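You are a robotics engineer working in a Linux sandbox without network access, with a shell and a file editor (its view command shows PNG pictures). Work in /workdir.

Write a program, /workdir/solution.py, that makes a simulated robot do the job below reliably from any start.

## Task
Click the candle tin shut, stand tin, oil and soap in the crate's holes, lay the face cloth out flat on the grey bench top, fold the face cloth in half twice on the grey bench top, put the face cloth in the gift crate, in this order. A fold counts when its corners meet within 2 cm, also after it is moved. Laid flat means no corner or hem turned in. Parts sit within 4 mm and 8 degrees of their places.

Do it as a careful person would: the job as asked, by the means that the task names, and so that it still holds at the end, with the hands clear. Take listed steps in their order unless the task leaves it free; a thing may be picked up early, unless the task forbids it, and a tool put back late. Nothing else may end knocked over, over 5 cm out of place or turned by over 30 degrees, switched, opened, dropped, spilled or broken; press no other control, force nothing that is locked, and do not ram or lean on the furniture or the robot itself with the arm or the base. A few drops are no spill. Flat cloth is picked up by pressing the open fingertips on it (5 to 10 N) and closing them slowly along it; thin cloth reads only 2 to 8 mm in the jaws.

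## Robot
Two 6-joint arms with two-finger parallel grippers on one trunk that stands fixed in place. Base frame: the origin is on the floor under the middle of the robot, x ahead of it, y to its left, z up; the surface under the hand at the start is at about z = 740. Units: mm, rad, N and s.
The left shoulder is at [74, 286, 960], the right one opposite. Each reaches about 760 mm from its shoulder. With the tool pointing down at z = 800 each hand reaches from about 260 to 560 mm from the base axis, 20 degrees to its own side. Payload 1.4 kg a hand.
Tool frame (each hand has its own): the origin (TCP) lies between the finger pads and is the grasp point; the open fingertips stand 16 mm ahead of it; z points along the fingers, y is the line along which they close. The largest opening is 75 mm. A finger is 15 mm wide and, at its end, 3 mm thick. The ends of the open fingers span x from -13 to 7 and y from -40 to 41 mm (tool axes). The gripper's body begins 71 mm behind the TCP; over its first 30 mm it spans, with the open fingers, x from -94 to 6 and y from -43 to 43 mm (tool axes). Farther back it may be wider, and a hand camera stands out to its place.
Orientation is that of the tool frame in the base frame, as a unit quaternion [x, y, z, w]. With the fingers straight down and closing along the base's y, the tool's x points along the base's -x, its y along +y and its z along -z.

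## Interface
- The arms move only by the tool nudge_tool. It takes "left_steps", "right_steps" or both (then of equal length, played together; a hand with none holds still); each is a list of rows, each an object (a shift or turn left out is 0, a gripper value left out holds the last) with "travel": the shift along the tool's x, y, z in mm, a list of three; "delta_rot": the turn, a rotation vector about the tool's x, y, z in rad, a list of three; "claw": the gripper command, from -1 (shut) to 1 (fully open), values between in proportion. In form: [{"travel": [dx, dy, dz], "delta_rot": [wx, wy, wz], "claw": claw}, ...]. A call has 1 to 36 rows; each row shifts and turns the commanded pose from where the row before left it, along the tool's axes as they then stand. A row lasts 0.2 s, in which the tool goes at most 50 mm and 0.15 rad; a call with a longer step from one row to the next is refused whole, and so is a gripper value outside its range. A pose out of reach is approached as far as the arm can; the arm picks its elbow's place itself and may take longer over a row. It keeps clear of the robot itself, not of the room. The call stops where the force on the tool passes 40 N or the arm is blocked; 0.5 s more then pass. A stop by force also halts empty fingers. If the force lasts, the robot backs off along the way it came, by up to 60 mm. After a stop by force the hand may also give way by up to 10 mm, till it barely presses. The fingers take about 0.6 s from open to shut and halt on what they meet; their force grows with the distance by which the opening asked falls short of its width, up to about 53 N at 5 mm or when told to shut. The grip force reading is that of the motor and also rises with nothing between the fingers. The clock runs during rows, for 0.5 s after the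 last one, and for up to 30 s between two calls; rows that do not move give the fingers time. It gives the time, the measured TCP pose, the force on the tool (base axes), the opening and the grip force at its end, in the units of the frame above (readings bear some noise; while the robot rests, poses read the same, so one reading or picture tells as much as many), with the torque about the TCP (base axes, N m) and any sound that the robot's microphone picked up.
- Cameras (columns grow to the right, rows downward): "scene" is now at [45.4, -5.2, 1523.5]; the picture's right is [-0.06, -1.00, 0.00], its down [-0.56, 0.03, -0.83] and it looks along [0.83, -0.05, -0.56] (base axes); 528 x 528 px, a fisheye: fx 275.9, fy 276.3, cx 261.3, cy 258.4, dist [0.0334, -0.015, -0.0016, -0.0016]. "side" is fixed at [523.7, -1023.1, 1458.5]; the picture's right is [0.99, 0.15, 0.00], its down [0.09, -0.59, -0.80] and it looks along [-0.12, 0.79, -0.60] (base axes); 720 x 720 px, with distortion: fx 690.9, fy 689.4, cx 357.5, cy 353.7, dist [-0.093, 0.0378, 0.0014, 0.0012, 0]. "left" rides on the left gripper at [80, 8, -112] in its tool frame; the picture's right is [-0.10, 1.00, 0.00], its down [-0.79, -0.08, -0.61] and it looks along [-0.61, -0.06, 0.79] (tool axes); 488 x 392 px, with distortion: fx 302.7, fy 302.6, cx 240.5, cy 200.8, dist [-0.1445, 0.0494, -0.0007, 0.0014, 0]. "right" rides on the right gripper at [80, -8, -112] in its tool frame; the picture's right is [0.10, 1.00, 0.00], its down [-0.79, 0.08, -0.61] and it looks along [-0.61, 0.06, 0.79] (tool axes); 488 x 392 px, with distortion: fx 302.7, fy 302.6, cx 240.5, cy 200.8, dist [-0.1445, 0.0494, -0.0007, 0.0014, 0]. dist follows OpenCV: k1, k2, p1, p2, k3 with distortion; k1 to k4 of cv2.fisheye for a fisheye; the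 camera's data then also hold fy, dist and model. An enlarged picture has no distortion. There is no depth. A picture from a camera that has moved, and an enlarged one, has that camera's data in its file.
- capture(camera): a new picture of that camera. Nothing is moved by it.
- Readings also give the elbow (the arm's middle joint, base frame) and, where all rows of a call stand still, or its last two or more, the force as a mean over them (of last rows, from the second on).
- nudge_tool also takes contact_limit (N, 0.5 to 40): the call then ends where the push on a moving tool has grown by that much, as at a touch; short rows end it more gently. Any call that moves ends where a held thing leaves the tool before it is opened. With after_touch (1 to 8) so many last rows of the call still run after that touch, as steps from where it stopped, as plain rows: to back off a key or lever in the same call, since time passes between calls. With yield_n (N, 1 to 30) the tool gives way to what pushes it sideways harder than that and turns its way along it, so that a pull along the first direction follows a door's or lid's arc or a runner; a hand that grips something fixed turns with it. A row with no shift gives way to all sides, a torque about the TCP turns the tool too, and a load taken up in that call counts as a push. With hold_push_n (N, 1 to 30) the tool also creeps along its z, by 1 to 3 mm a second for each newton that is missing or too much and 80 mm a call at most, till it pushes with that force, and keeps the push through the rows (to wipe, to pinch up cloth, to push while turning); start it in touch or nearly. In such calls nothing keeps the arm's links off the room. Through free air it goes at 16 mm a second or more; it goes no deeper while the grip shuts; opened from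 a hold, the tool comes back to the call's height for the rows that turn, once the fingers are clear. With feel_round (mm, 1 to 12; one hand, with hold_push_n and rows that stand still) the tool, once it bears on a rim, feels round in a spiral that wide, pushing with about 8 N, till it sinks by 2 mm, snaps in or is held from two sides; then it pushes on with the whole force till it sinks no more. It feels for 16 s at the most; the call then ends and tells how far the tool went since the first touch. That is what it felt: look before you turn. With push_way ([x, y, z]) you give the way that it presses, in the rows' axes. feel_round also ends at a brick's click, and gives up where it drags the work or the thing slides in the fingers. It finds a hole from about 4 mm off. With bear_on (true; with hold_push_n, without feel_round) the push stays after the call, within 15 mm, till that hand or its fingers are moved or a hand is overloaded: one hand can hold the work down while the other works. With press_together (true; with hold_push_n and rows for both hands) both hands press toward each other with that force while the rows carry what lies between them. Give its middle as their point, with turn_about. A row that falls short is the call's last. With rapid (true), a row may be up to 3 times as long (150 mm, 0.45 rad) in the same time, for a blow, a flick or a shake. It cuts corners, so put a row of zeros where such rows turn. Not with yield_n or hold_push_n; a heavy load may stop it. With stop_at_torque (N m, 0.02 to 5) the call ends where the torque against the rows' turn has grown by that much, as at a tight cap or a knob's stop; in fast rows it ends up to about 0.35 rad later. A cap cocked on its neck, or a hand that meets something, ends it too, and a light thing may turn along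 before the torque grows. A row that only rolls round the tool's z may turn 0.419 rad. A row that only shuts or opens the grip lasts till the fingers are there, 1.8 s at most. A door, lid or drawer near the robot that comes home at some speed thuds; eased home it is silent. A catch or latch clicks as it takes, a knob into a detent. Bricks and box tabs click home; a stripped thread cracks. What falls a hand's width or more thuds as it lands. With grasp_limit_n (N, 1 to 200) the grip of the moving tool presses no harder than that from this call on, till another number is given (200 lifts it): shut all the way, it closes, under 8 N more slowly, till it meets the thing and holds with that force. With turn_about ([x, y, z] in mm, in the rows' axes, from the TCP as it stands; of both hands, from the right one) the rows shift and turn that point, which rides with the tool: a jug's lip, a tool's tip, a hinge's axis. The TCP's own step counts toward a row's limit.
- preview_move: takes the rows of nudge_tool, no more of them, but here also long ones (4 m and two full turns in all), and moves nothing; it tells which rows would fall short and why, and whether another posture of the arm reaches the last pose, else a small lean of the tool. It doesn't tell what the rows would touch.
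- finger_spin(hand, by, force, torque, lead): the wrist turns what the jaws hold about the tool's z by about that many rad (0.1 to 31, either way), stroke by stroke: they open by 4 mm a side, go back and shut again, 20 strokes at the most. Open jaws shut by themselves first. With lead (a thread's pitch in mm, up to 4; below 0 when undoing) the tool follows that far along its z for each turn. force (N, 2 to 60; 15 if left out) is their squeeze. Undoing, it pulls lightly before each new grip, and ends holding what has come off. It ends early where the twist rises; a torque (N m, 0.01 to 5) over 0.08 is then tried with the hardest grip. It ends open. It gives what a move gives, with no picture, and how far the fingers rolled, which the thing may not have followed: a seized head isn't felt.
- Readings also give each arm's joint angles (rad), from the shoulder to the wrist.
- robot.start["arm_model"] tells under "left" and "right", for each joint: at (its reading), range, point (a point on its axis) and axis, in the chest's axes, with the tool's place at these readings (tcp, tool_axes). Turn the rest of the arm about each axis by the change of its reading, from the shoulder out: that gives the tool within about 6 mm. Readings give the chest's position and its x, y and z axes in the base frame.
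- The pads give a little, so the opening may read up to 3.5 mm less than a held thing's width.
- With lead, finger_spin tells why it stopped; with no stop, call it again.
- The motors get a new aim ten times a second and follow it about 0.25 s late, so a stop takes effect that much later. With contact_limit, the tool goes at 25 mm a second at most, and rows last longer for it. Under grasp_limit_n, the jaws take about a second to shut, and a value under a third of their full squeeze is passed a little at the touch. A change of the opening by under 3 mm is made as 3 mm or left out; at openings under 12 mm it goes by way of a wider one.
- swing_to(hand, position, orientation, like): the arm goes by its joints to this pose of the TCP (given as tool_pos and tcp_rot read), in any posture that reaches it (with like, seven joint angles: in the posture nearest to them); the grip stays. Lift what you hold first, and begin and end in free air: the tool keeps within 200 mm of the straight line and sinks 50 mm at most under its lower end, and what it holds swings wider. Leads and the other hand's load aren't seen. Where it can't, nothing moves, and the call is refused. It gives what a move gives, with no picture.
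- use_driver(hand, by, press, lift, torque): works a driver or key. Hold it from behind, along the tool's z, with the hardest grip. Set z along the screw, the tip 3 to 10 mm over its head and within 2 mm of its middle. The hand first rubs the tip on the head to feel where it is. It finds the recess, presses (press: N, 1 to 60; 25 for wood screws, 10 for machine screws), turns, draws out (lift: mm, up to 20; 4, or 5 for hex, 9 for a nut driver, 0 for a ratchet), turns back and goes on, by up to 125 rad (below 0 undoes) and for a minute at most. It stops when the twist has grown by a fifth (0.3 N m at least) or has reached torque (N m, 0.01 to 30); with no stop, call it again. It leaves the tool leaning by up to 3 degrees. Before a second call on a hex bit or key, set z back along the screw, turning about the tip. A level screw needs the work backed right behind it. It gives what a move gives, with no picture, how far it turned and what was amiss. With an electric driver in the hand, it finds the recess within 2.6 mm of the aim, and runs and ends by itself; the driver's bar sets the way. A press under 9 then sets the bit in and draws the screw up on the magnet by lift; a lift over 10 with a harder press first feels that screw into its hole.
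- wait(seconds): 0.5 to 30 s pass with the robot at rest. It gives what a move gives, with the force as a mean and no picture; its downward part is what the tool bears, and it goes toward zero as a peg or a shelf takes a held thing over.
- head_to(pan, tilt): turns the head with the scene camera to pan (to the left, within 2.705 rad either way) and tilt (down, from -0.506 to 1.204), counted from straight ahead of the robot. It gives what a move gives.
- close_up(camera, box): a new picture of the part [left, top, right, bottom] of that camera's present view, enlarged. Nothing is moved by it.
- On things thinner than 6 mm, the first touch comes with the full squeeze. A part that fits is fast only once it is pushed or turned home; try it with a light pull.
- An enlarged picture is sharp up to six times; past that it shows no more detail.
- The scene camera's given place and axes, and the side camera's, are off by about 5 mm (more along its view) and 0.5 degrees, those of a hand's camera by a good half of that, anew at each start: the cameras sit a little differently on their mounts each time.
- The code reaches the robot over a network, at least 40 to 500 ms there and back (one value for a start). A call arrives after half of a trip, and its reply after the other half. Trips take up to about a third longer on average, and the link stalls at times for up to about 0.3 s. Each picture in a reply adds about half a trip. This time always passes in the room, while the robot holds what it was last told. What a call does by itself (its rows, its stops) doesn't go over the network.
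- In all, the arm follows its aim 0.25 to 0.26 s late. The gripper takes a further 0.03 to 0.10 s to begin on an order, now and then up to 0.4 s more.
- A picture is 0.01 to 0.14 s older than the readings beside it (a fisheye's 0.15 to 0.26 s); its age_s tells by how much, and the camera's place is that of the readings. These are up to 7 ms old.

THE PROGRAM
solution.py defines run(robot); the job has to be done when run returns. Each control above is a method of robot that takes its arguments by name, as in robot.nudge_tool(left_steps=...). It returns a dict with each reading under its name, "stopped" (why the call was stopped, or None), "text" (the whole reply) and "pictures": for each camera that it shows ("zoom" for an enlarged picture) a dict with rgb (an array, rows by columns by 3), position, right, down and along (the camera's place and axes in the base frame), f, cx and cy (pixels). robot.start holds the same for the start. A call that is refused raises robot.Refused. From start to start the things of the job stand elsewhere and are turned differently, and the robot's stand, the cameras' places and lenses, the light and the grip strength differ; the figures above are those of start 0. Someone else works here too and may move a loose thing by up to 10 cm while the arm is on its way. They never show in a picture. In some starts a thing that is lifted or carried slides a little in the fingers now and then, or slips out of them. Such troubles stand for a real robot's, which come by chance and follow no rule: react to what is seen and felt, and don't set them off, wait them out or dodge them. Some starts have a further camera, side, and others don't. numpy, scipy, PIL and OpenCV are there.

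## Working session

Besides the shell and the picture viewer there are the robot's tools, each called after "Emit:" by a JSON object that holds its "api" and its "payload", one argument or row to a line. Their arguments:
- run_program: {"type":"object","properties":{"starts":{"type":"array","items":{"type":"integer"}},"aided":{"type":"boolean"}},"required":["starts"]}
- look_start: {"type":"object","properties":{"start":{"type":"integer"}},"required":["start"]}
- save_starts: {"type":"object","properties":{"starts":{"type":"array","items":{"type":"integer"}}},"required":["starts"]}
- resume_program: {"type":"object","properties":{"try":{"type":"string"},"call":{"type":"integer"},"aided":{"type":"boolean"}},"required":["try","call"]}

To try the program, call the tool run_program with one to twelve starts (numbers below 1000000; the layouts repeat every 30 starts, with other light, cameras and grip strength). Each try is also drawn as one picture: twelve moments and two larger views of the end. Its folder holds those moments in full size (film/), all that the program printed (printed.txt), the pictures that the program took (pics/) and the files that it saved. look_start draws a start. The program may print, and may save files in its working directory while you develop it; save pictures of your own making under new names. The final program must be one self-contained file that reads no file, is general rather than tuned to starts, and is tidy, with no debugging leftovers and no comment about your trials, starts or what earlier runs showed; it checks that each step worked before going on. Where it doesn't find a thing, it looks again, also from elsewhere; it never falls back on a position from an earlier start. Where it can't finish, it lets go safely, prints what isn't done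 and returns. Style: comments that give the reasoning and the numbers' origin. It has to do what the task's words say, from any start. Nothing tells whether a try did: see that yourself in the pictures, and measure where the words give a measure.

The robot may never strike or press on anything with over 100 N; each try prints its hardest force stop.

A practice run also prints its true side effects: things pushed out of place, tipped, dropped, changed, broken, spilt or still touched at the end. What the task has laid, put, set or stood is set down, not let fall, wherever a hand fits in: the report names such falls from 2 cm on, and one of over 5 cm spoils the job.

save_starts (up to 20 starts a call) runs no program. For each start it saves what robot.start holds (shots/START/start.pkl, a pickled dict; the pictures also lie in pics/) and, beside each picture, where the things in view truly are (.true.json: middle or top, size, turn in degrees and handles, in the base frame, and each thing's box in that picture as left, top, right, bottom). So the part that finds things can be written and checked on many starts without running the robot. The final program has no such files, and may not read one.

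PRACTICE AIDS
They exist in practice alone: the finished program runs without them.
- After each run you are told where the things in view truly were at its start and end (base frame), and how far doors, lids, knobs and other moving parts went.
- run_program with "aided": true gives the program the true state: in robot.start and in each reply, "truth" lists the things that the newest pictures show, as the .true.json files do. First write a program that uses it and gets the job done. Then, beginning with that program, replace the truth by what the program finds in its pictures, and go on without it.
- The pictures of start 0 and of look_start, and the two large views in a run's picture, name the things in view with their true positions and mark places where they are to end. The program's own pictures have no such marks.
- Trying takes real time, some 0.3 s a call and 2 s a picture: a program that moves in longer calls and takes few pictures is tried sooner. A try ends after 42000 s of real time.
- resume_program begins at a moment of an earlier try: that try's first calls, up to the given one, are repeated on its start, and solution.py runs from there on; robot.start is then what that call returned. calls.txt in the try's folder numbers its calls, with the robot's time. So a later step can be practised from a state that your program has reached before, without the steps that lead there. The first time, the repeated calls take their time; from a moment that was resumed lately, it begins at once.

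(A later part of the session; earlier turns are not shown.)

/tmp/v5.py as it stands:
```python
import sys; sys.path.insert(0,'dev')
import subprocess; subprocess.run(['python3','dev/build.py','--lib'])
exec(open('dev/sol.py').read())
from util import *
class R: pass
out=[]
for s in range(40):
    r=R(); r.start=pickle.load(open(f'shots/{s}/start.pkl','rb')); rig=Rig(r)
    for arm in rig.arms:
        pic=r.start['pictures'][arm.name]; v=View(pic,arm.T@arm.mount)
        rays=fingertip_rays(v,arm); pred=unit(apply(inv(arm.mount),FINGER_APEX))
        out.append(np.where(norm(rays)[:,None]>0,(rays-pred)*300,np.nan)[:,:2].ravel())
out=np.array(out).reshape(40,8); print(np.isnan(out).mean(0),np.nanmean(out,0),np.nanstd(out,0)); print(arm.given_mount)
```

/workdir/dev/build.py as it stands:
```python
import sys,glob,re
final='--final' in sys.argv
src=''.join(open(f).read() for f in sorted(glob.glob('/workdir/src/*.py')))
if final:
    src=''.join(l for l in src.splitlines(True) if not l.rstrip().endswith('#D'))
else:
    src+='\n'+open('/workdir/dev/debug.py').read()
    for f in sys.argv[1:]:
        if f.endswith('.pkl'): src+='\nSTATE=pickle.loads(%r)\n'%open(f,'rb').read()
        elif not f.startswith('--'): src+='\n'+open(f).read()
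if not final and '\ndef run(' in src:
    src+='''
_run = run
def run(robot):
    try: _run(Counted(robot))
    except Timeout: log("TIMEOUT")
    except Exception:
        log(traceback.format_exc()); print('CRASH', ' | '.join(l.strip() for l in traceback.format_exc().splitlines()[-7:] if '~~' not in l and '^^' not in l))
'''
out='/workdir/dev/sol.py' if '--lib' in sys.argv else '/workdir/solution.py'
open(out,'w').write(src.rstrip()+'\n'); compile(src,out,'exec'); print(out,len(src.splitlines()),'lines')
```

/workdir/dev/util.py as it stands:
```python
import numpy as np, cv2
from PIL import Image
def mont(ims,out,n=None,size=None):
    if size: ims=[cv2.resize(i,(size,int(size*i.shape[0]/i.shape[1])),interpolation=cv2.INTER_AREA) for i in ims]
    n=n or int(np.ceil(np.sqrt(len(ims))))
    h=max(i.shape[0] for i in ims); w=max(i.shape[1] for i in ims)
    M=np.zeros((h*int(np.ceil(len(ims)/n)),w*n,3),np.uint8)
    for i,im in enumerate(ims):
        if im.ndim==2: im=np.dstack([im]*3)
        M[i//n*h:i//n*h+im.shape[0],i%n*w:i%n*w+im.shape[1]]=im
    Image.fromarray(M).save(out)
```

```bash
cd /workdir; cat dev/v5.py dev/dm.py dev/cm.py; for d in runs/026_*; do echo == $d; grep -E "VAR2|VAR3|T f2|T st|within|inbay|scoop" $d/log.txt | cut -c1-220; done | head -230
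```

```text
import re,glob,sys,numpy as np
np.set_printoptions(precision=1,suppress=True,linewidth=200)
def records(run,name):
    for f in sorted(glob.glob(f'/workdir/runs/{run}_*/log.txt')):
        T={}
        for l in open(f):
            m=re.match(r'.* T %s (\w+) (\[.*?\]) (\[\[.*?\]\]) (\[\[.*\]\])?'%name,l)
            if m:
                T[m.group(1)]=[np.array(eval(m.group(k))) if m.group(k) else None for k in (2,3,4)]
                if m.group(1)=='after': yield f.split('/')[3][9:],T; T={}
            elif re.match(r' *[\d.]+ (aim|drag|within|VAR2|VAR3|carry|scoop)',l): T[l.split()[1]]=' '.join(l.split()[2:])
if __name__=='__main__':
    R=[]
    for s,T in records(sys.argv[1],'f1'):
        for h,(i,j) in enumerate(((0,3),(1,2))):
            b,p,l,a=[T[k] for k in ('before','pinched','laid','after')]
            print(s,h,'drag',T['drag'][:4],'far@laid',l[1][j],'moved',(a[1][j]-l[1][j])[:2],'tips-far',(l[2][h]-l[1][j]),'corner-tips',l[1][i]-l[2][h],'offset',(a[1][i]-l[2][h])[:2],'w',p[0][h],l[0][h],'inset',(p[2][h]-b[1][i]))
# montage of debug pictures: dm.py run_dir [pattern] [first:last] [cols] [size]
import sys,glob; sys.path.insert(0,'/workdir/dev')
from util import *
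a=sys.argv[1:]; pat=a[1] if len(a)>1 else ''
F=[f for d in a[0].split(',') for f in sorted(glob.glob(f'/workdir/runs/{d}/dbg/*.jpg')) if any(p in f.split('/')[-1] for p in pat.split(','))]
if len(a)>2: F=eval('F[%s]'%a[2]) if ':' in a[2] else [F[int(i)] for i in a[2].split(',')]
n=int(a[3]) if len(a)>3 else 4; size=int(a[4]) if len(a)>4 else 1560//n
print([f.split('/')[-1][:-4] for f in F])
mont([cv2.imread(f)[...,::-1] for f in F],'/workdir/dev/m1.png',n,size)
# one row of cloth pictures a run: cm.py run [first:last] [size]
import sys,glob,cv2,numpy as np
a=sys.argv[1:]; sl=a[1] if len(a)>1 else ':'; size=int(a[2]) if len(a)>2 else 195; n=1560//size; rows=[]
for d in sorted(sum([glob.glob(f'/workdir/runs/{r}') for r in a[0].split(',')],[])):
    F=eval('sorted(glob.glob(d+"/dbg/*cloth.jpg"))[%s]'%sl); ims=[cv2.resize(cv2.imread(f),(size,size),interpolation=cv2.INTER_AREA) for f in F]
    if not ims: continue
    cv2.putText(ims[0],d.split('start')[-1],(3,16),0,.6,(0,255,255),2)
    ims+=[0*ims[0]]*(-len(ims)%n); rows+=[np.hstack(ims[i:i+n]) for i in range(0,len(ims),n)]
cv2.imwrite('/workdir/dev/m1.png',np.vstack(rows))
== runs/026_start10
 206.5 VAR2 {'inside': 75.0, 'slide': 36.0}
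 206.5 scoop left [90.0, 43.0] [469.8 296.2 740. ] [-93.8   0. ] -> [452.4  32.7 740. ] [-93.8   0. ] -0.78 back 0.60 slack 0.44
 206.5   T f2 before [36.2] [[1, 3, 9], [5, -20, 15], [-285, -2, 15], [-291, 7, 6]] [[-470, -462, 246]]
 211.4   T f2 down [44.3] [[1, 3, 9], [5, -20, 15], [-285, -2, 15], [-291, 7, 6]] [[-287, -75, 30]]
 215.7   T f2 slid [44.0] [[6, 2, 9], [10, -21, 15], [-271, -16, 12], [-278, -12, 7]] [[-237, -73, 25]]
 218.7   T f2 shut [3.0] [[7, 1, 9], [11, -21, 15], [-271, -18, 11], [-279, -13, 6]] [[-237, -75, 20]]
 220.7   T f2 taut [3.0] [[-6, 0, 9], [-6, -22, 15], [-302, -13, 9], [-303, -5, 4]] [[-280, -77, 23]]
 220.7 within 14.45 corner moved [-5.  -2.5]
 225.8   T f2 laid [3.0] [[-5, 0, 8], [-5, -21, 13], [-38, -7, 39], [-163, 56, 3]] [[-24, -77, 31]]
 235.5   T f2 after [29.7] [[-5, 0, 8], [-6, -21, 13], [-29, -10, 44], [-162, 57, 3]] RES [[-1, -21], [-24, -11], [-157, 56]] SPREAD 174
== runs/026_start14
 363.4 VAR2 {'inside': 75.0, 'slide': 26.0}
 363.4 scoop left [90.0, 43.0] [474.8 308.7 740. ] [-91.9   0. ] -> [465.9  41.2 740. ] [-91.9   0. ] -0.78 back 0.60 slack 0.47
 363.4   T f2 before [36.0] [[0, 6, 4], [6, -15, 16], [-289, -7, 15], [-296, 9, 3]] [[-470, -463, 245]]
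 368.7   T f2 down [44.0] [[0, 6, 4], [6, -15, 16], [-289, -7, 15], [-296, 9, 3]] [[-291, -76, 29]]
 372.8   T f2 slid [43.7] [[0, 6, 4], [6, -14, 16], [-282, -13, 18], [-292, -1, 3]] [[-251, -73, 19]]
 376.1   T f2 shut [6.2] [[0, 6, 4], [6, -14, 16], [-279, -19, 8], [-290, -8, 3]] [[-250, -75, 13]]
 378.1   T f2 taut [6.2] [[-19, 6, 4], [-14, -14, 16], [-306, -20, 10], [-315, -9, 3]] [[-285, -75, 25]]
 378.1 within 22.49 corner moved [-15.   -0.5]
 383.4   T f2 laid [4.3] [[-11, 7, 4], [-5, -13, 13], [-48, -12, 44], [-104, -16, 26]] [[-41, -78, 32]]
 398.6   T f2 after [29.4] [[-11, 7, 4], [-5, -13, 6], [0, -15, 10], [-106, -19, 26]] RES [[5, -20], [11, -22], [-95, -26]] SPREAD 106
== runs/026_start17
 187.9 VAR2 {'inside': 65.0, 'slide': 26.0}
 187.9 scoop left [90.0, 43.0] [458.9 282.3 740. ] [-89.6   0. ] -> [460.6  13.9 740. ] [-89.6   0. ] -0.71 back 0.60 slack 0.33
 187.9   T f2 before [35.8] [[-8, 9, 6], [0, 2, 11], [-293, 4, 11], [-304, -5, 7]] [[-515, -427, 248]]
 192.9   T f2 down [43.8] [[-8, 9, 6], [0, 2, 11], [-293, 4, 11], [-304, -5, 7]] [[-293, -66, 31]]
 196.4   T f2 slid [43.7] [[-8, 9, 6], [0, 2, 11], [-282, 0, 10], [-287, -14, 4]] [[-252, -62, 23]]
 200.4   T f2 shut [3.9] [[-8, 9, 6], [0, 2, 12], [-281, -11, 5], [-287, -22, 3]] [[-252, -65, 18]]
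 202.2   T f2 taut [3.9] [[-22, 8, 6], [-16, 1, 12], [-307, -11, 7], [-313, -21, 3]] [[-284, -64, 26]]
 202.2 within 23.55 corner moved [-14.5   1.5]
 207.0   T f2 laid [3.6] [[-22, 8, 6], [-15, 1, 12], [-62, -2, 46], [-194, 36, 3]] [[-43, -63, 33]]
 221.9   T f2 after [30.0] [[-22, 8, 5], [-15, 1, 10], [-12, 2, 17], [-193, 37, 3]] RES [[7, -7], [10, -6], [-172, 29]] SPREAD 185
== runs/026_start20
 230.9 VAR2 {'inside': 75.0, 'slide': 36.0}
 230.9 scoop left [90.0, 29.0] [462.7 315.3 740. ] [-95.1   0. ] -> [438.7  47.4 740. ] [-95.1   0. ] -0.79 back 0.60 slack 0.34
 230.9   T f2 before [35.7] [[2, -2, 9], [6, -13, 16], [-290, -7, 17], [-289, 4, 4]] [[-445, -456, 244]]
 236.2   T f2 down [43.8] [[2, -2, 9], [6, -13, 16], [-290, -7, 17], [-289, 4, 4]] [[-295, -75, 28]]
 240.9   T f2 slid [43.5] [[2, -2, 9], [6, -13, 16], [-285, -13, 16], [-287, -8, 3]] [[-247, -71, 22]]
 249.3   T f2 shut [7.5] [[2, -2, 9], [6, -13, 16], [-280, -22, 12], [-282, -21, 3]] [[-245, -73, 20]]
 251.6   T f2 taut [7.5] [[-23, -4, 10], [-24, -15, 16], [-314, -23, 10], [-315, -19, 3]] [[-285, -75, 25]]
 251.6 within 33.56 corner moved [-25.  -1.]
 257.0   T f2 laid [6.6] [[-23, -3, 9], [-23, -15, 15], [-66, -17, 55], [-75, -9, 56]] [[-63, -77, 31]]
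 267.2   T f2 after [29.7] [[-23, -2, 6], [-23, -14, 9], [-10, -15, 13], [-31, -2, 21]] RES [[0, -12], [13, -13], [-8, 0]] SPREAD 25
 269.7 VAR3 {'inside': 65.0, 'lean': 1.17, 'push': 0.0, 'hangs': (0.7,)}
 269.7 scoop right [-90.0, 0.0] [432.6  42.4 740. ] [78.5  0. ] -> [436.9 -33.5 740. ] [49.2  0. ] -0.40 back (0.7, 24, 0.7) slack 0.48
 269.7   T st before [35.7] [[13, -78, 6], [11, -66, 9], [-2, -67, 13], [21, -77, 21]] [[-600, 218, 243]]
 277.3   T st down [49.5] [[13, -78, 6], [11, -66, 9], [-2, -67, 13], [21, -77, 21]] [[-3, 2, 35]]
 282.0   T st slid [49.5] [[33, -76, 5], [33, -65, 9], [19, -65, 12], [41, -76, 20]] [[50, -1, 26]]
 290.8   T st shut [8.4] [[34, -74, 7], [34, -63, 11], [22, -62, 19], [44, -74, 20]] [[50, 1, 21]]
 294.8   T st hung [8.4] [[43, -76, 23], [93, -58, 208], [87, -59, 222], [111, -70, 213]] [[107, 3, 212]]
 298.4   T st laid [8.4] [[31, -82, 8], [-17, -59, 18], [-21, -65, 34], [5, -76, 25]] [[3, -2, 27]]
 307.6   T st after [30.6] [[31, -82, 8], [-22, -58, 3], [-25, -66, 7], [6, -78, 15]] RES [[-53, 24], [-56, 16], [-25, 4]] SPREAD 58
 307.6 inbay False
 430.5 VAR2 {'inside': 75.0, 'slide': 26.0}
 430.5 scoop left [90.0, 43.0] [481.6 321.6 740. ] [-92.7   0. ] -> [469.   53.6 740. ] [-92.7   0. ] -0.77 back 0.60 slack 0.40
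 430.5   T f2 before [36.6] [[0, 2, 3], [1, -32, 18], [-287, -24, 15], [-294, -2, 9]] [[-455, -470, 246]]
 435.9   T f2 down [44.4] [[0, 2, 3], [1, -32, 18], [-287, -24, 15], [-294, -2, 9]] [[-293, -76, 31]]
 440.0   T f2 slid [44.4] [[0, 2, 3], [1, -32, 18], [-270, -23, 13], [-283, -8, 9]] [[-258, -70, 22]]
 444.1   T f2 shut [3.6] [[0, 2, 3], [1, -32, 18], [-270, -32, 13], [-286, -27, 12]] [[-254, -75, 18]]
 446.0   T f2 taut [3.6] [[0, 2, 3], [0, -32, 17], [-291, -26, 30], [-295, -16, 10]] [[-285, -76, 26]]
 446.0 within 8.11 corner moved [-0.  1.]
 451.8   T f2 laid [2.4] [[0, 2, 3], [1, -31, 17], [3, -24, 35], [-155, 51, 3]] [[-12, -73, 31]]
 462.1   T f2 after [30.0] [[0, 2, 3], [1, -31, 11], [9, -27, 18], [-154, 52, 3]] RES [[1, -33], [9, -29], [-154, 50]] SPREAD 181
== runs/026_start21
 220.8 VAR2 {'inside': 75.0, 'slide': 26.0}
 220.8 scoop left [90.0, 43.0] [467.5 299.3 740. ] [-90.   0.] -> [467.4  39.3 740. ] [-90.   0.] -0.78 back 0.60 slack 0.49
 220.8   T f2 before [35.8] [[2, -2, 9], [10, -20, 16], [-281, -10, 15], [-286, -3, 3]] [[-485, -448, 245]]
 226.2   T f2 down [43.8] [[2, -2, 9], [10, -20, 16], [-281, -10, 15], [-286, -3, 3]] [[-284, -77, 31]]
 230.4   T f2 slid [43.5] [[2, -2, 9], [10, -20, 16], [-278, -23, 22], [-286, -22, 6]] [[-244, -74, 21]]
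 234.2   T f2 shut [3.5] [[2, -2, 9], [10, -20, 16], [-272, -35, 34], [-283, -31, 10]] [[-245, -76, 16]]
 236.3   T f2 taut [3.5] [[-4, -5, 9], [-2, -21, 14], [-289, -39, 56], [-294, -3, 3]] [[-276, -75, 25]]
 236.3 within 11.87 corner moved [-3. -4.]
 241.8   T f2 laid [3.0] [[-4, -5, 8], [-2, -21, 15], [3, -33, 45], [-144, 51, 3]] [[-20, -79, 31]]
 253.0   T f2 after [30.0] [[-3, -5, 6], [-1, -20, 10], [13, -20, 16], [-143, 53, 3]] RES [[2, -15], [16, -15], [-140, 58]] SPREAD 173
== runs/026_start22
 190.6 VAR2 {'inside': 75.0, 'slide': 36.0}
 190.6 scoop left [90.0, 43.0] [465.4 287.7 740. ] [-94.   0.] -> [447.2  24.8 740. ] [-94.   0.] -0.78 back 0.60 slack 0.46
 190.6   T f2 before [36.0] [[-3, 4, 3], [0, -3, 14], [-278, 4, 11], [-291, 1, 7]] [[-477, -459, 247]]
 195.6   T f2 down [44.0] [[-3, 4, 3], [0, -3, 14], [-278, 4, 11], [-291, 1, 7]] [[-289, -75, 31]]
 200.1   T f2 slid [43.8] [[-3, 4, 3], [0, -3, 14], [-276, -1, 13], [-291, -12, 3]] [[-243, -70, 18]]
 208.0   T f2 shut [7.6] [[-3, 4, 3], [0, -3, 14], [-273, -7, 20], [-281, -29, 3]] [[-239, -74, 15]]
 210.2   T f2 taut [7.6] [[-23, 3, 3], [-20, -4, 13], [-311, -10, 24], [-313, -26, 3]] [[-280, -76, 23]]
 210.2 within 25.17 corner moved [-17.   0.]
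 215.3   T f2 laid [7.6] [[-23, 3, 3], [-20, -4, 13], [-13, -10, 44], [-57, -8, 55]] [[-47, -77, 33]]
 229.9   T f2 after [29.6] [[-23, 3, 3], [-21, -3, 10], [-4, -9, 13], [-10, -8, 20]] RES [[2, -6], [19, -12], [13, -11]] SPREAD 22
 232.0 VAR3 {'inside': 65.0, 'lean': 1.05, 'push': 0.0, 'hangs': (0.35, 0.7)}
 232.0 scoop right [-90.0, 29.0] [448.5  13.4 740. ] [83.2  0. ] -> [420.4 -60.7 740. ] [58.3  0. ] -0.25 back (0.7, 24, 0.35) slack 0.50
 232.0   T st before [35.8] [[13, -75, 3], [10, -70, 10], [-6, -64, 13], [0, -65, 20]] [[-553, 286, 245]]
 239.3   T st down [49.8] [[13, -75, 3], [9, -70, 10], [-6, -64, 11], [0, -65, 20]] [[1, 2, 31]]
 243.8   T st slid [49.8] [[36, -75, 3], [33, -69, 10], [18, -64, 14], [24, -65, 20]] [[53, -1, 28]]
 247.3   T st shut [6.4] [[39, -71, 3], [36, -65, 13], [22, -61, 24], [30, -64, 27]] [[53, 0, 26]]
 251.0   T st hung [6.2] [[76, -51, 195], [110, -57, 218], [107, -54, 237], [116, -59, 233]] [[122, 3, 217]]
 254.5   T st laid [6.2] [[-6, -72, 3], [-15, -63, 21], [-27, -59, 38], [-19, -62, 37]] [[-1, 0, 27]]
 268.1   T st after [29.6] [[-5, -73, 3], [-16, -64, 8], [-33, -58, 10], [-24, -63, 17]] RES [[-10, 9], [-28, 15], [-19, 10]] SPREAD 31
 268.1 inbay False
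 457.3 VAR2 {'inside': 65.0, 'slide': 26.0}
 457.3 scoop left [90.0, 43.0] [468.2 281.2 740. ] [-94.1   0. ] -> [449.3  14.4 740. ] [-94.1   0. ] -0.78 back 0.60 slack 0.47
 457.3   T f2 before [36.0] [[-2, -3, 7], [0, -3, 16], [-291, -1, 12], [-296, -7, 3]] [[-486, -453, 247]]
 462.4   T f2 down [44.0] [[-2, -3, 7], [0, -3, 16], [-291, -1, 12], [-296, -7, 3]] [[-293, -66, 31]]
 466.2   T f2 slid [43.8] [[-2, -3, 7], [0, -3, 16], [-287, -3, 10], [-290, -14, 3]] [[-258, -59, 18]]
 469.6   T f2 shut [5.6] [[-2, -3, 7], [0, -3, 16], [-286, -21, 3], [-287, -32, 3]] [[-254, -65, 13]]
 471.4   T f2 taut [5.6] [[-14, -8, 8], [-12, -7, 16], [-304, -21, 5], [-307, -30, 3]] [[-284, -65, 24]]
 471.4 within 19.45 corner moved [-11.   -3.5]
 476.6   T f2 laid [4.8] [[-13, -7, 7], [-10, -6, 15], [-10, -18, 46], [-64, -20, 40]] [[-35, -70, 32]]
 491.4   T f2 after [29.8] [[-13, -6, 4], [-10, -5, 10], [2, -10, 16], [-12, -13, 25]] RES [[3, 0], [15, -5], [2, -8]] SPREAD 16
 493.4 VAR3 {'inside': 50.0, 'lean': 1.17, 'push': 0.0, 'hangs': (0.7,)}
 493.4 scoop right [-90.0, 14.0] [449.6  -6.6 740. ] [79.2  0. ] -> [ 491.6 -586.9  745. ] [40.9  0. ] -0.17 back (0.7, 24, 0.7) slack 0.24
 493.4   T st before [36.4] [[16, -56, 4], [13, -57, 10], [0, -53, 16], [13, -48, 25]] [[-552, 252, 243]]
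 499.9   T st down [50.4] [[16, -56, 4], [13, -57, 10], [0, -53, 16], [13, -48, 25]] [[-3, 2, 32]]
 504.4   T st slid [50.4] [[24, -51, 3], [23, -53, 9], [13, -51, 9], [21, -49, 34]] [[50, 0, 29]]
 507.6   T st shut [9.4] [[28, -35, 2], [21, -38, 5], [6, -55, 40], [21, -48, 42]] [[50, 2, 25]]
 516.8   T st hung [8.8] [[88, -29, 196], [83, -28, 204], [79, -51, 253], [96, -43, 248]] [[108, 1, 220]]
 520.5   T st laid [8.8] [[-15, -24, 3], [-20, -24, 10], [-24, -49, 57], [-8, -42, 53]] [[1, 4, 26]]
 532.6   T st after [29.6] [[-34, -35, 3], [-41, -36, 8], [-47, -41, 19], [-29, -39, 28]] RES [[-7, 0], [-13, -6], [5, -4]] SPREAD 18
 532.6 inbay True
== runs/026_start26
 180.6 VAR2 {'inside': 75.0, 'slide': 36.0}
 180.6 scoop left [90.0, 43.0] [455.5 276.5 740. ] [-91.5   0. ] -> [448.4   8.1 740. ] [-91.5   0. ] -0.78 back 0.60 slack 0.42
 180.6   T f2 before [35.8] [[2, 2, 3], [16, -23, 15], [-277, 4, 9], [-294, -1, 4]] [[-508, -443, 245]]
 185.6   T f2 down [43.8] [[2, 2, 3], [16, -23, 15], [-277, 4, 9], [-294, -1, 4]] [[-292, -76, 32]]
 189.9   T f2 slid [43.6] [[2, 2, 3], [16, -23, 15], [-273, -2, 7], [-292, -16, 3]] [[-244, -73, 23]]
 202.6   T f2 shut [7.0] [[2, 2, 3], [16, -23, 15], [-272, -7, 8], [-287, -27, 3]] [[-242, -76, 20]]
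 204.7   T f2 taut [7.0] [[-22, -1, 3], [-9, -27, 15], [-305, -5, 8], [-317, -19, 3]] [[-286, -75, 25]]
 204.7 within 23.96 corner moved [-16.   -1.5]
 209.7   T f2 laid [6.8] [[-22, -1, 3], [-9, -26, 13], [-19, 0, 37], [-57, -8, 55]] [[-44, -78, 34]]
 219.3   T f2 after [29.8] [[-22, -1, 3], [-9, -26, 7], [-11, -1, 9], [-11, -3, 15]] RES [[13, -25], [11, 0], [11, -2]] SPREAD 28
 221.2 VAR3 {'inside': 65.0, 'lean': 1.05, 'push': 18.0, 'hangs': (0.35, 0.7)}
 221.2 scoop right [-90.0, 29.0] [453.6   0.7 740. ] [83.1  0. ] -> [460.8 -49.6 740. ] [67.7  0. ] -0.25 back (0.7, 24, 0.35) slack 0.49
 221.2   T st before [35.6] [[11, -68, 3], [-4, -44, 7], [0, -69, 9], [0, -67, 15]] [[-540, 297, 239]]
 228.2   T st down [50.4] [[11, -68, 3], [-4, -44, 4], [0, -69, 9], [0, -67, 15]] [[-1, 3, 33]]
 232.5   T st slid [50.4] [[21, -63, 3], [18, -34, 3], [12, -61, 4], [13, -63, 12]] [[50, 0, 28]]
 240.8   T st shut [11.4] [[27, -55, 3], [36, -32, 6], [20, -57, 6], [21, -65, 18]] [[51, 0, 26]]
 244.3   T st hung [10.0] [[85, -43, 190], [99, -25, 208], [84, -47, 219], [94, -59, 224]] [[122, 2, 217]]
 247.8   T st laid [10.0] [[-32, -55, 3], [-28, -25, 7], [-46, -46, 9], [-44, -58, 17]] [[-5, 3, 23]]
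 256.8   T st after [29.6] [[-28, -61, 3], [-44, -37, 3], [-44, -68, 3], [-41, -70, 9]] RES [[-16, 24], [-16, -7], [-13, -9]] SPREAD 33
 256.8 inbay False
 407.6 VAR2 {'inside': 75.0, 'slide': 26.0}
 407.6 scoop left [90.0, 43.0] [453.5 281.6 740. ] [-90.7   0. ] -> [450.2  14.6 740. ] [-90.7   0. ] -0.78 back 0.60 slack 0.45
 407.6   T f2 before [36.4] [[1, 1, 5], [6, -13, 13], [-290, -12, 15], [-292, -3, 9]] [[-508, -436, 248]]
 412.6   T f2 down [44.4] [[1, 1, 5], [6, -13, 13], [-290, -12, 15], [-292, -3, 9]] [[-292, -76, 30]]
 416.3   T f2 slid [44.2] [[1, 1, 5], [6, -13, 13], [-287, -17, 13], [-291, -13, 8]] [[-253, -74, 23]]
 419.7   T f2 shut [5.2] [[1, 1, 5], [6, -13, 13], [-285, -33, 10], [-289, -22, 5]] [[-253, -76, 20]]
 421.4   T f2 taut [5.2] [[-14, -1, 5], [-11, -14, 13], [-307, -32, 9], [-309, -20, 3]] [[-283, -76, 25]]
 421.4 within 21.08 corner moved [-12.   -0.5]
 426.4   T f2 laid [4.8] [[-14, 0, 4], [-10, -14, 13], [-25, -20, 59], [-48, -12, 62]] [[-38, -76, 31]]
 441.0   T f2 after [29.8] [[-14, 0, 3], [-11, -13, 9], [4, -13, 12], [-10, -1, 17]] RES [[2, -13], [17, -13], [4, -1]] SPREAD 21
 442.9 VAR3 {'inside': 65.0, 'lean': 1.17, 'push': 0.0, 'hangs': (0.7,)}
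 442.9 scoop right [-90.0, 14.0] [458.    1.9 740. ] [88.  0.] -> [446.  -23.1 740. ] [55.7  0. ] -0.33 back (0.7, 24, 0.7) slack 0.63
 442.9   T st before [35.6] [[3, -67, 3], [0, -54, 9], [-15, -55, 12], [-1, -66, 17]] [[-516, 341, 244]]
 450.2   T st down [49.6] [[3, -67, 3], [0, -54, 9], [-14, -55, 9], [-1, -66, 17]] [[-2, 2, 32]]
 454.5   T st slid [49.6] [[39, -65, 3], [36, -52, 8], [24, -54, 5], [36, -66, 16]] [[49, -1, 28]]
 471.9   T st shut [8.4] [[40, -63, 5], [38, -48, 11], [27, -47, 7], [38, -62, 25]] [[49, 0, 25]]
 475.9   T st hung [8.0] [[42, -62, 17], [97, -51, 203], [85, -48, 200], [108, -65, 225]] [[106, 0, 214]]
 479.4   T st laid [8.0] [[33, -67, 3], [-14, -29, 4], [-18, -39, 5], [-1, -62, 17]] [[5, 1, 27]]
 492.8   T st after [30.4] [[33, -67, 3], [-16, -26, 3], [-21, -49, 10], [-1, -62, 9]] RES [[-50, 41], [-54, 18], [-34, 5]] SPREAD 64
 492.8 inbay False
== runs/026_start37
 262.6 VAR2 {'inside': 65.0, 'slide': 36.0}
 262.6 scoop left [90.0, 43.0] [491.9 265.7 740. ] [-98.1   0. ] -> [454.2   1.4 740. ] [-98.1   0. ] -0.78 back 0.60 slack 0.43
 262.6   T f2 before [36.4] [[1, 1, 10], [1, -18, 10], [-285, -20, 11], [-292, -1, 9]] [[-468, -492, 245]]
 267.8   T f2 down [44.5] [[1, 1, 10], [1, -18, 10], [-285, -20, 11], [-292, -1, 9]] [[-293, -68, 30]]
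 272.0   T f2 slid [44.5] [[10, -2, 10], [11, -21, 10], [-257, -18, 11], [-267, -6, 11]] [[-246, -62, 23]]
 275.0   T f2 shut [4.2] [[13, -2, 10], [12, -21, 10], [-253, -20, 31], [-266, -9, 15]] [[-244, -66, 20]]
 277.1   T f2 taut [4.2] [[4, -6, 10], [0, -23, 10], [-290, -22, 30], [-293, -4, 15]] [[-282, -66, 24]]
 277.1 within 7.54 corner moved [ 2. -5.]
 282.2   T f2 laid [3.9] [[6, -4, 9], [5, -24, 9], [6, -24, 33], [-2, -6, 16]] [[-10, -70, 31]]
 292.4   T f2 after [29.7] [[6, -3, 6], [5, -24, 8], [12, -25, 16], [-3, -5, 13]] RES [[-1, -20], [6, -21], [-9, -1]] SPREAD 25
 294.1 VAR3 {'inside': 65.0, 'lean': 1.17, 'push': 18.0, 'hangs': (0.7,)}
 294.1 scoop right [-90.0, 14.0] [436.7 -24.4 740. ] [79.7  0. ] -> [ 506.  -440.5  745. ] [69.2  0. ] -0.33 back (0.7, 24, 0.7) slack 0.46
 294.1   T st before [35.6] [[0, -75, 6], [1, -55, 8], [-7, -54, 16], [9, -74, 13]] [[-529, 253, 243]]
 300.3   T st down [49.6] [[0, -75, 6], [1, -55, 8], [-7, -54, 16], [9, -74, 13]] [[0, 2, 33]]
 304.5   T st slid [49.6] [[34, -74, 5], [35, -55, 8], [28, -57, 16], [45, -74, 12]] [[53, -3, 27]]
 307.6   T st shut [6.4] [[36, -73, 12], [39, -55, 19], [35, -55, 33], [45, -71, 17]] [[52, -2, 25]]
 314.4   T st hung [6.2] [[39, -90, 42], [102, -51, 220], [106, -52, 235], [109, -68, 225]] [[109, -1, 217]]
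 317.9   T st laid [6.2] [[22, -84, 7], [-17, -47, 24], [-7, -51, 42], [-1, -70, 31]] [[1, 2, 25]]
 330.1   T st after [29.4] [[22, -84, 6], [-28, -51, 3], [-32, -50, 9], [-8, -69, 5]] RES [[-50, 33], [-55, 34], [-30, 15]] SPREAD 64
 330.1 inbay True
== runs/026_start4
 221.0 VAR2 {'inside': 75.0, 'slide': 26.0}
 221.0 scoop left [90.0, 43.0] [477.8 285.5 740. ] [-97.1   0. ] -> [445.   21.5 740. ] [-97.1   0. ] -0.77 back 0.60 slack 0.40
 221.0   T f2 before [36.2] [[5, -4, 7], [2, -4, 14], [-291, -21, 14], [-290, -4, 10]] [[-457, -481, 246]]
 226.4   T f2 down [44.2] [[5, -4, 7], [2, -4, 14], [-291, -21, 14], [-290, -4, 10]] [[-291, -76, 32]]
 230.4   T f2 slid [44.0] [[5, -4, 7], [2, -4, 15], [-288, -27, 10], [-289, -14, 5]] [[-255, -72, 22]]
 238.6   T f2 shut [8.8] [[5, -4, 7], [2, -4, 15], [-283, -40, 6], [-285, -27, 3]] [[-251, -76, 19]]
 240.6   T f2 taut [8.8] [[-11, -5, 7], [-17, -6, 14], [-309, -36, 10], [-306, -23, 3]] [[-282, -75, 24]]
 240.6 within 21.73 corner moved [-13.  -1.]
 246.2   T f2 laid [4.8] [[-10, -5, 7], [-16, -6, 13], [-48, -31, 60], [-53, -19, 62]] [[-39, -76, 32]]
 256.5   T f2 after [30.1] [[-10, -5, 5], [-17, -5, 10], [6, -23, 11], [-17, -5, 17]] RES [[-6, 0], [17, -18], [-6, 0]] SPREAD 29
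 259.0 VAR3 {'inside': 65.0, 'lean': 1.17, 'push': 18.0, 'hangs': (0.35, 0.7)}
 259.0 scoop right [-90.0, 14.0] [428.2   3.2 740. ] [77.  0.] -> [379.8 -33.3 740. ] [58.7  0. ] -0.22 back (0.7, 24, 0.35) slack 0.30
 259.0   T st before [35.8] [[14, -84, 5], [20, -83, 10], [-4, -67, 11], [20, -83, 17]] [[-566, 211, 242]]
 266.4   T st down [49.9] [[14, -84, 5], [20, -83, 10], [-4, -67, 11], [20, -83, 17]] [[-4, 2, 32]]
 271.1   T st slid [49.8] [[32, -81, 5], [37, -81, 10], [15, -64, 11], [38, -81, 16]] [[49, 0, 29]]
 274.9   T st shut [6.2] [[33, -79, 5], [39, -78, 10], [16, -60, 18], [40, -78, 17]] [[49, 3, 23]]
 278.6   T st hung [6.1] [[25, -67, 69], [91, -70, 209], [102, -61, 236], [100, -72, 211]] [[122, 0, 216]]
 282.3   T st laid [6.1] [[-10, -63, 3], [-30, -66, 11], [-39, -59, 33], [-13, -79, 17]] [[-3, 2, 25]]
 291.3   T st after [30.2] [[-11, -64, 3], [-30, -67, 4], [-43, -61, 7], [-13, -81, 14]] RES [[-19, -4], [-32, 2], [-2, -18]] SPREAD 36
 291.3 inbay False
 416.1 VAR2 {'inside': 75.0, 'slide': 26.0}
 416.1 scoop left [90.0, 29.0] [495.5 287.9 740. ] [-102.    0.] -> [439.8  25.8 740. ] [-102.    0.] -0.84 back 0.60 slack 0.39
 416.1   T f2 before [36.3] [[-6, 1, 3], [2, -3, 13], [-286, -5, 12], [-295, -1, 3]] [[-419, -510, 247]]
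 421.3   T f2 down [44.3] [[-6, 1, 3], [2, -3, 13], [-286, -5, 12], [-295, -1, 3]] [[-294, -74, 29]]
 425.4   T f2 slid [44.2] [[-6, 1, 3], [2, -3, 13], [-287, -11, 16], [-297, -13, 3]] [[-255, -71, 21]]
 433.1   T f2 shut [6.6] [[-6, 1, 3], [2, -3, 13], [-284, -11, 25], [-291, -30, 3]] [[-253, -75, 18]]
 435.0   T f2 taut [6.6] [[-24, 1, 3], [-17, -3, 14], [-312, -10, 28], [-315, -32, 3]] [[-284, -74, 27]]
 435.0 within 28.07 corner moved [-19.    1.5]
 440.4   T f2 laid [6.2] [[-22, 1, 3], [-15, -3, 13], [-20, -9, 40], [-61, -19, 62]] [[-52, -74, 29]]
 450.7   T f2 after [30.6] [[-22, 1, 3], [-15, -3, 10], [-14, -6, 15], [-18, -4, 20]] RES [[7, -4], [9, -7], [4, -5]] SPREAD 11
 453.1 VAR3 {'inside': 65.0, 'lean': 1.05, 'push': 0.0, 'hangs': (0.35, 0.7)}
 453.1 scoop right [-90.0, 29.0] [447.7  20.1 740. ] [77.6  0. ] -> [ 553.4 -345.3  745. ] [83.6  0. ] -0.25 back (0.7, 24, 0.35) slack 0.46
 453.1   T st before [36.3] [[2, -67, 3], [-5, -64, 10], [-7, -60, 15], [-2, -62, 20]] [[-584, 230, 244]]
 459.8   T st down [50.2] [[2, -67, 3], [-5, -64, 10], [-7, -60, 15], [-2, -62, 20]] [[0, 1, 31]]
 464.5   T st slid [50.2] [[37, -66, 3], [29, -64, 9], [28, -61, 14], [33, -65, 19]] [[53, -1, 29]]
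 468.4   T st shut [6.6] [[39, -63, 7], [31, -61, 16], [31, -61, 22], [37, -65, 25]] [[53, 0, 26]]
 474.6   T st hung [6.6] [[107, -84, 49], [106, -59, 218], [109, -57, 229], [129, -63, 226]] [[123, -1, 216]]
 478.2   T st laid [6.6] [[33, -41, 3], [-24, -38, 9], [-21, -57, 24], [-8, -63, 29]] [[-3, -1, 26]]
 486.8   T st after [29.8] [[33, -41, 3], [-25, -36, 4], [-24, -58, 3], [-10, -63, 6]] RES [[-58, 5], [-57, -17], [-44, -22]] SPREAD 60
 486.8 inbay True
== runs/026_start40
 299.4 VAR2 {'inside': 65.0, 'slide': 26.0}
 299.4 scoop left [90.0, 43.0] [454.6 285.4 740. ] [-91.   0.] -> [449.8  15.3 740. ] [-91.   0.] -0.78 back 0.60 slack 0.45
 299.4   T f2 before [36.3] [[0, 4, 7], [1, -1, 12], [-290, 0, 16], [-294, 3, 11]] [[-507, -428, 245]]
 304.4   T f2 down [44.2] [[0, 4, 7], [1, -1, 12], [-290, 0, 16], [-294, 3, 11]] [[-295, -68, 30]]
 308.0   T f2 slid [44.2] [[0, 4, 7], [1, -1, 12], [-288, -7, 10], [-293, -9, 5]] [[-257, -64, 22]]
 311.3   T f2 shut [5.0] [[0, 4, 7], [1, -1, 12], [-288, -19, 9], [-292, -12, 3]] [[-255, -66, 20]]
 313.1   T f2 taut [5.0] [[-19, 5, 7], [-20, -1, 12], [-314, -17, 9], [-315, -11, 3]] [[-285, -66, 25]]
 313.1 within 28.18 corner moved [-18.5   1. ]
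 318.0   T f2 laid [4.3] [[-17, 5, 7], [-18, -1, 12], [-54, -7, 57], [-72, -2, 57]] [[-53, -64, 29]]
 327.4   T f2 after [30.0] [[-17, 5, 3], [-18, -1, 8], [-4, -4, 13], [-18, 5, 18]] RES [[-1, -6], [13, -9], [-1, 0]] SPREAD 17
```

```bash
cd /workdir; python3 dev/dm.py '026_start10,026_start17,026_start22,026_start37,026_start4' f2_hand_down,f2_head_laid,st_hand_down,st_hand_laid :20 4 390
```

```text
['022_f2_hand_down', '025_f2_head_laid', '022_f2_hand_down', '025_f2_head_laid', '022_f2_hand_down', '025_f2_head_laid', '027_st_hand_down', '028_st_hand_laid', '038_f2_hand_down', '041_f2_head_laid', '043_st_hand_down', '044_st_hand_laid', '023_f2_hand_down', '026_f2_head_laid', '028_st_hand_down', '029_st_hand_laid', '022_f2_hand_down', '025_f2_head_laid', '027_st_hand_down', '028_st_hand_laid']
```

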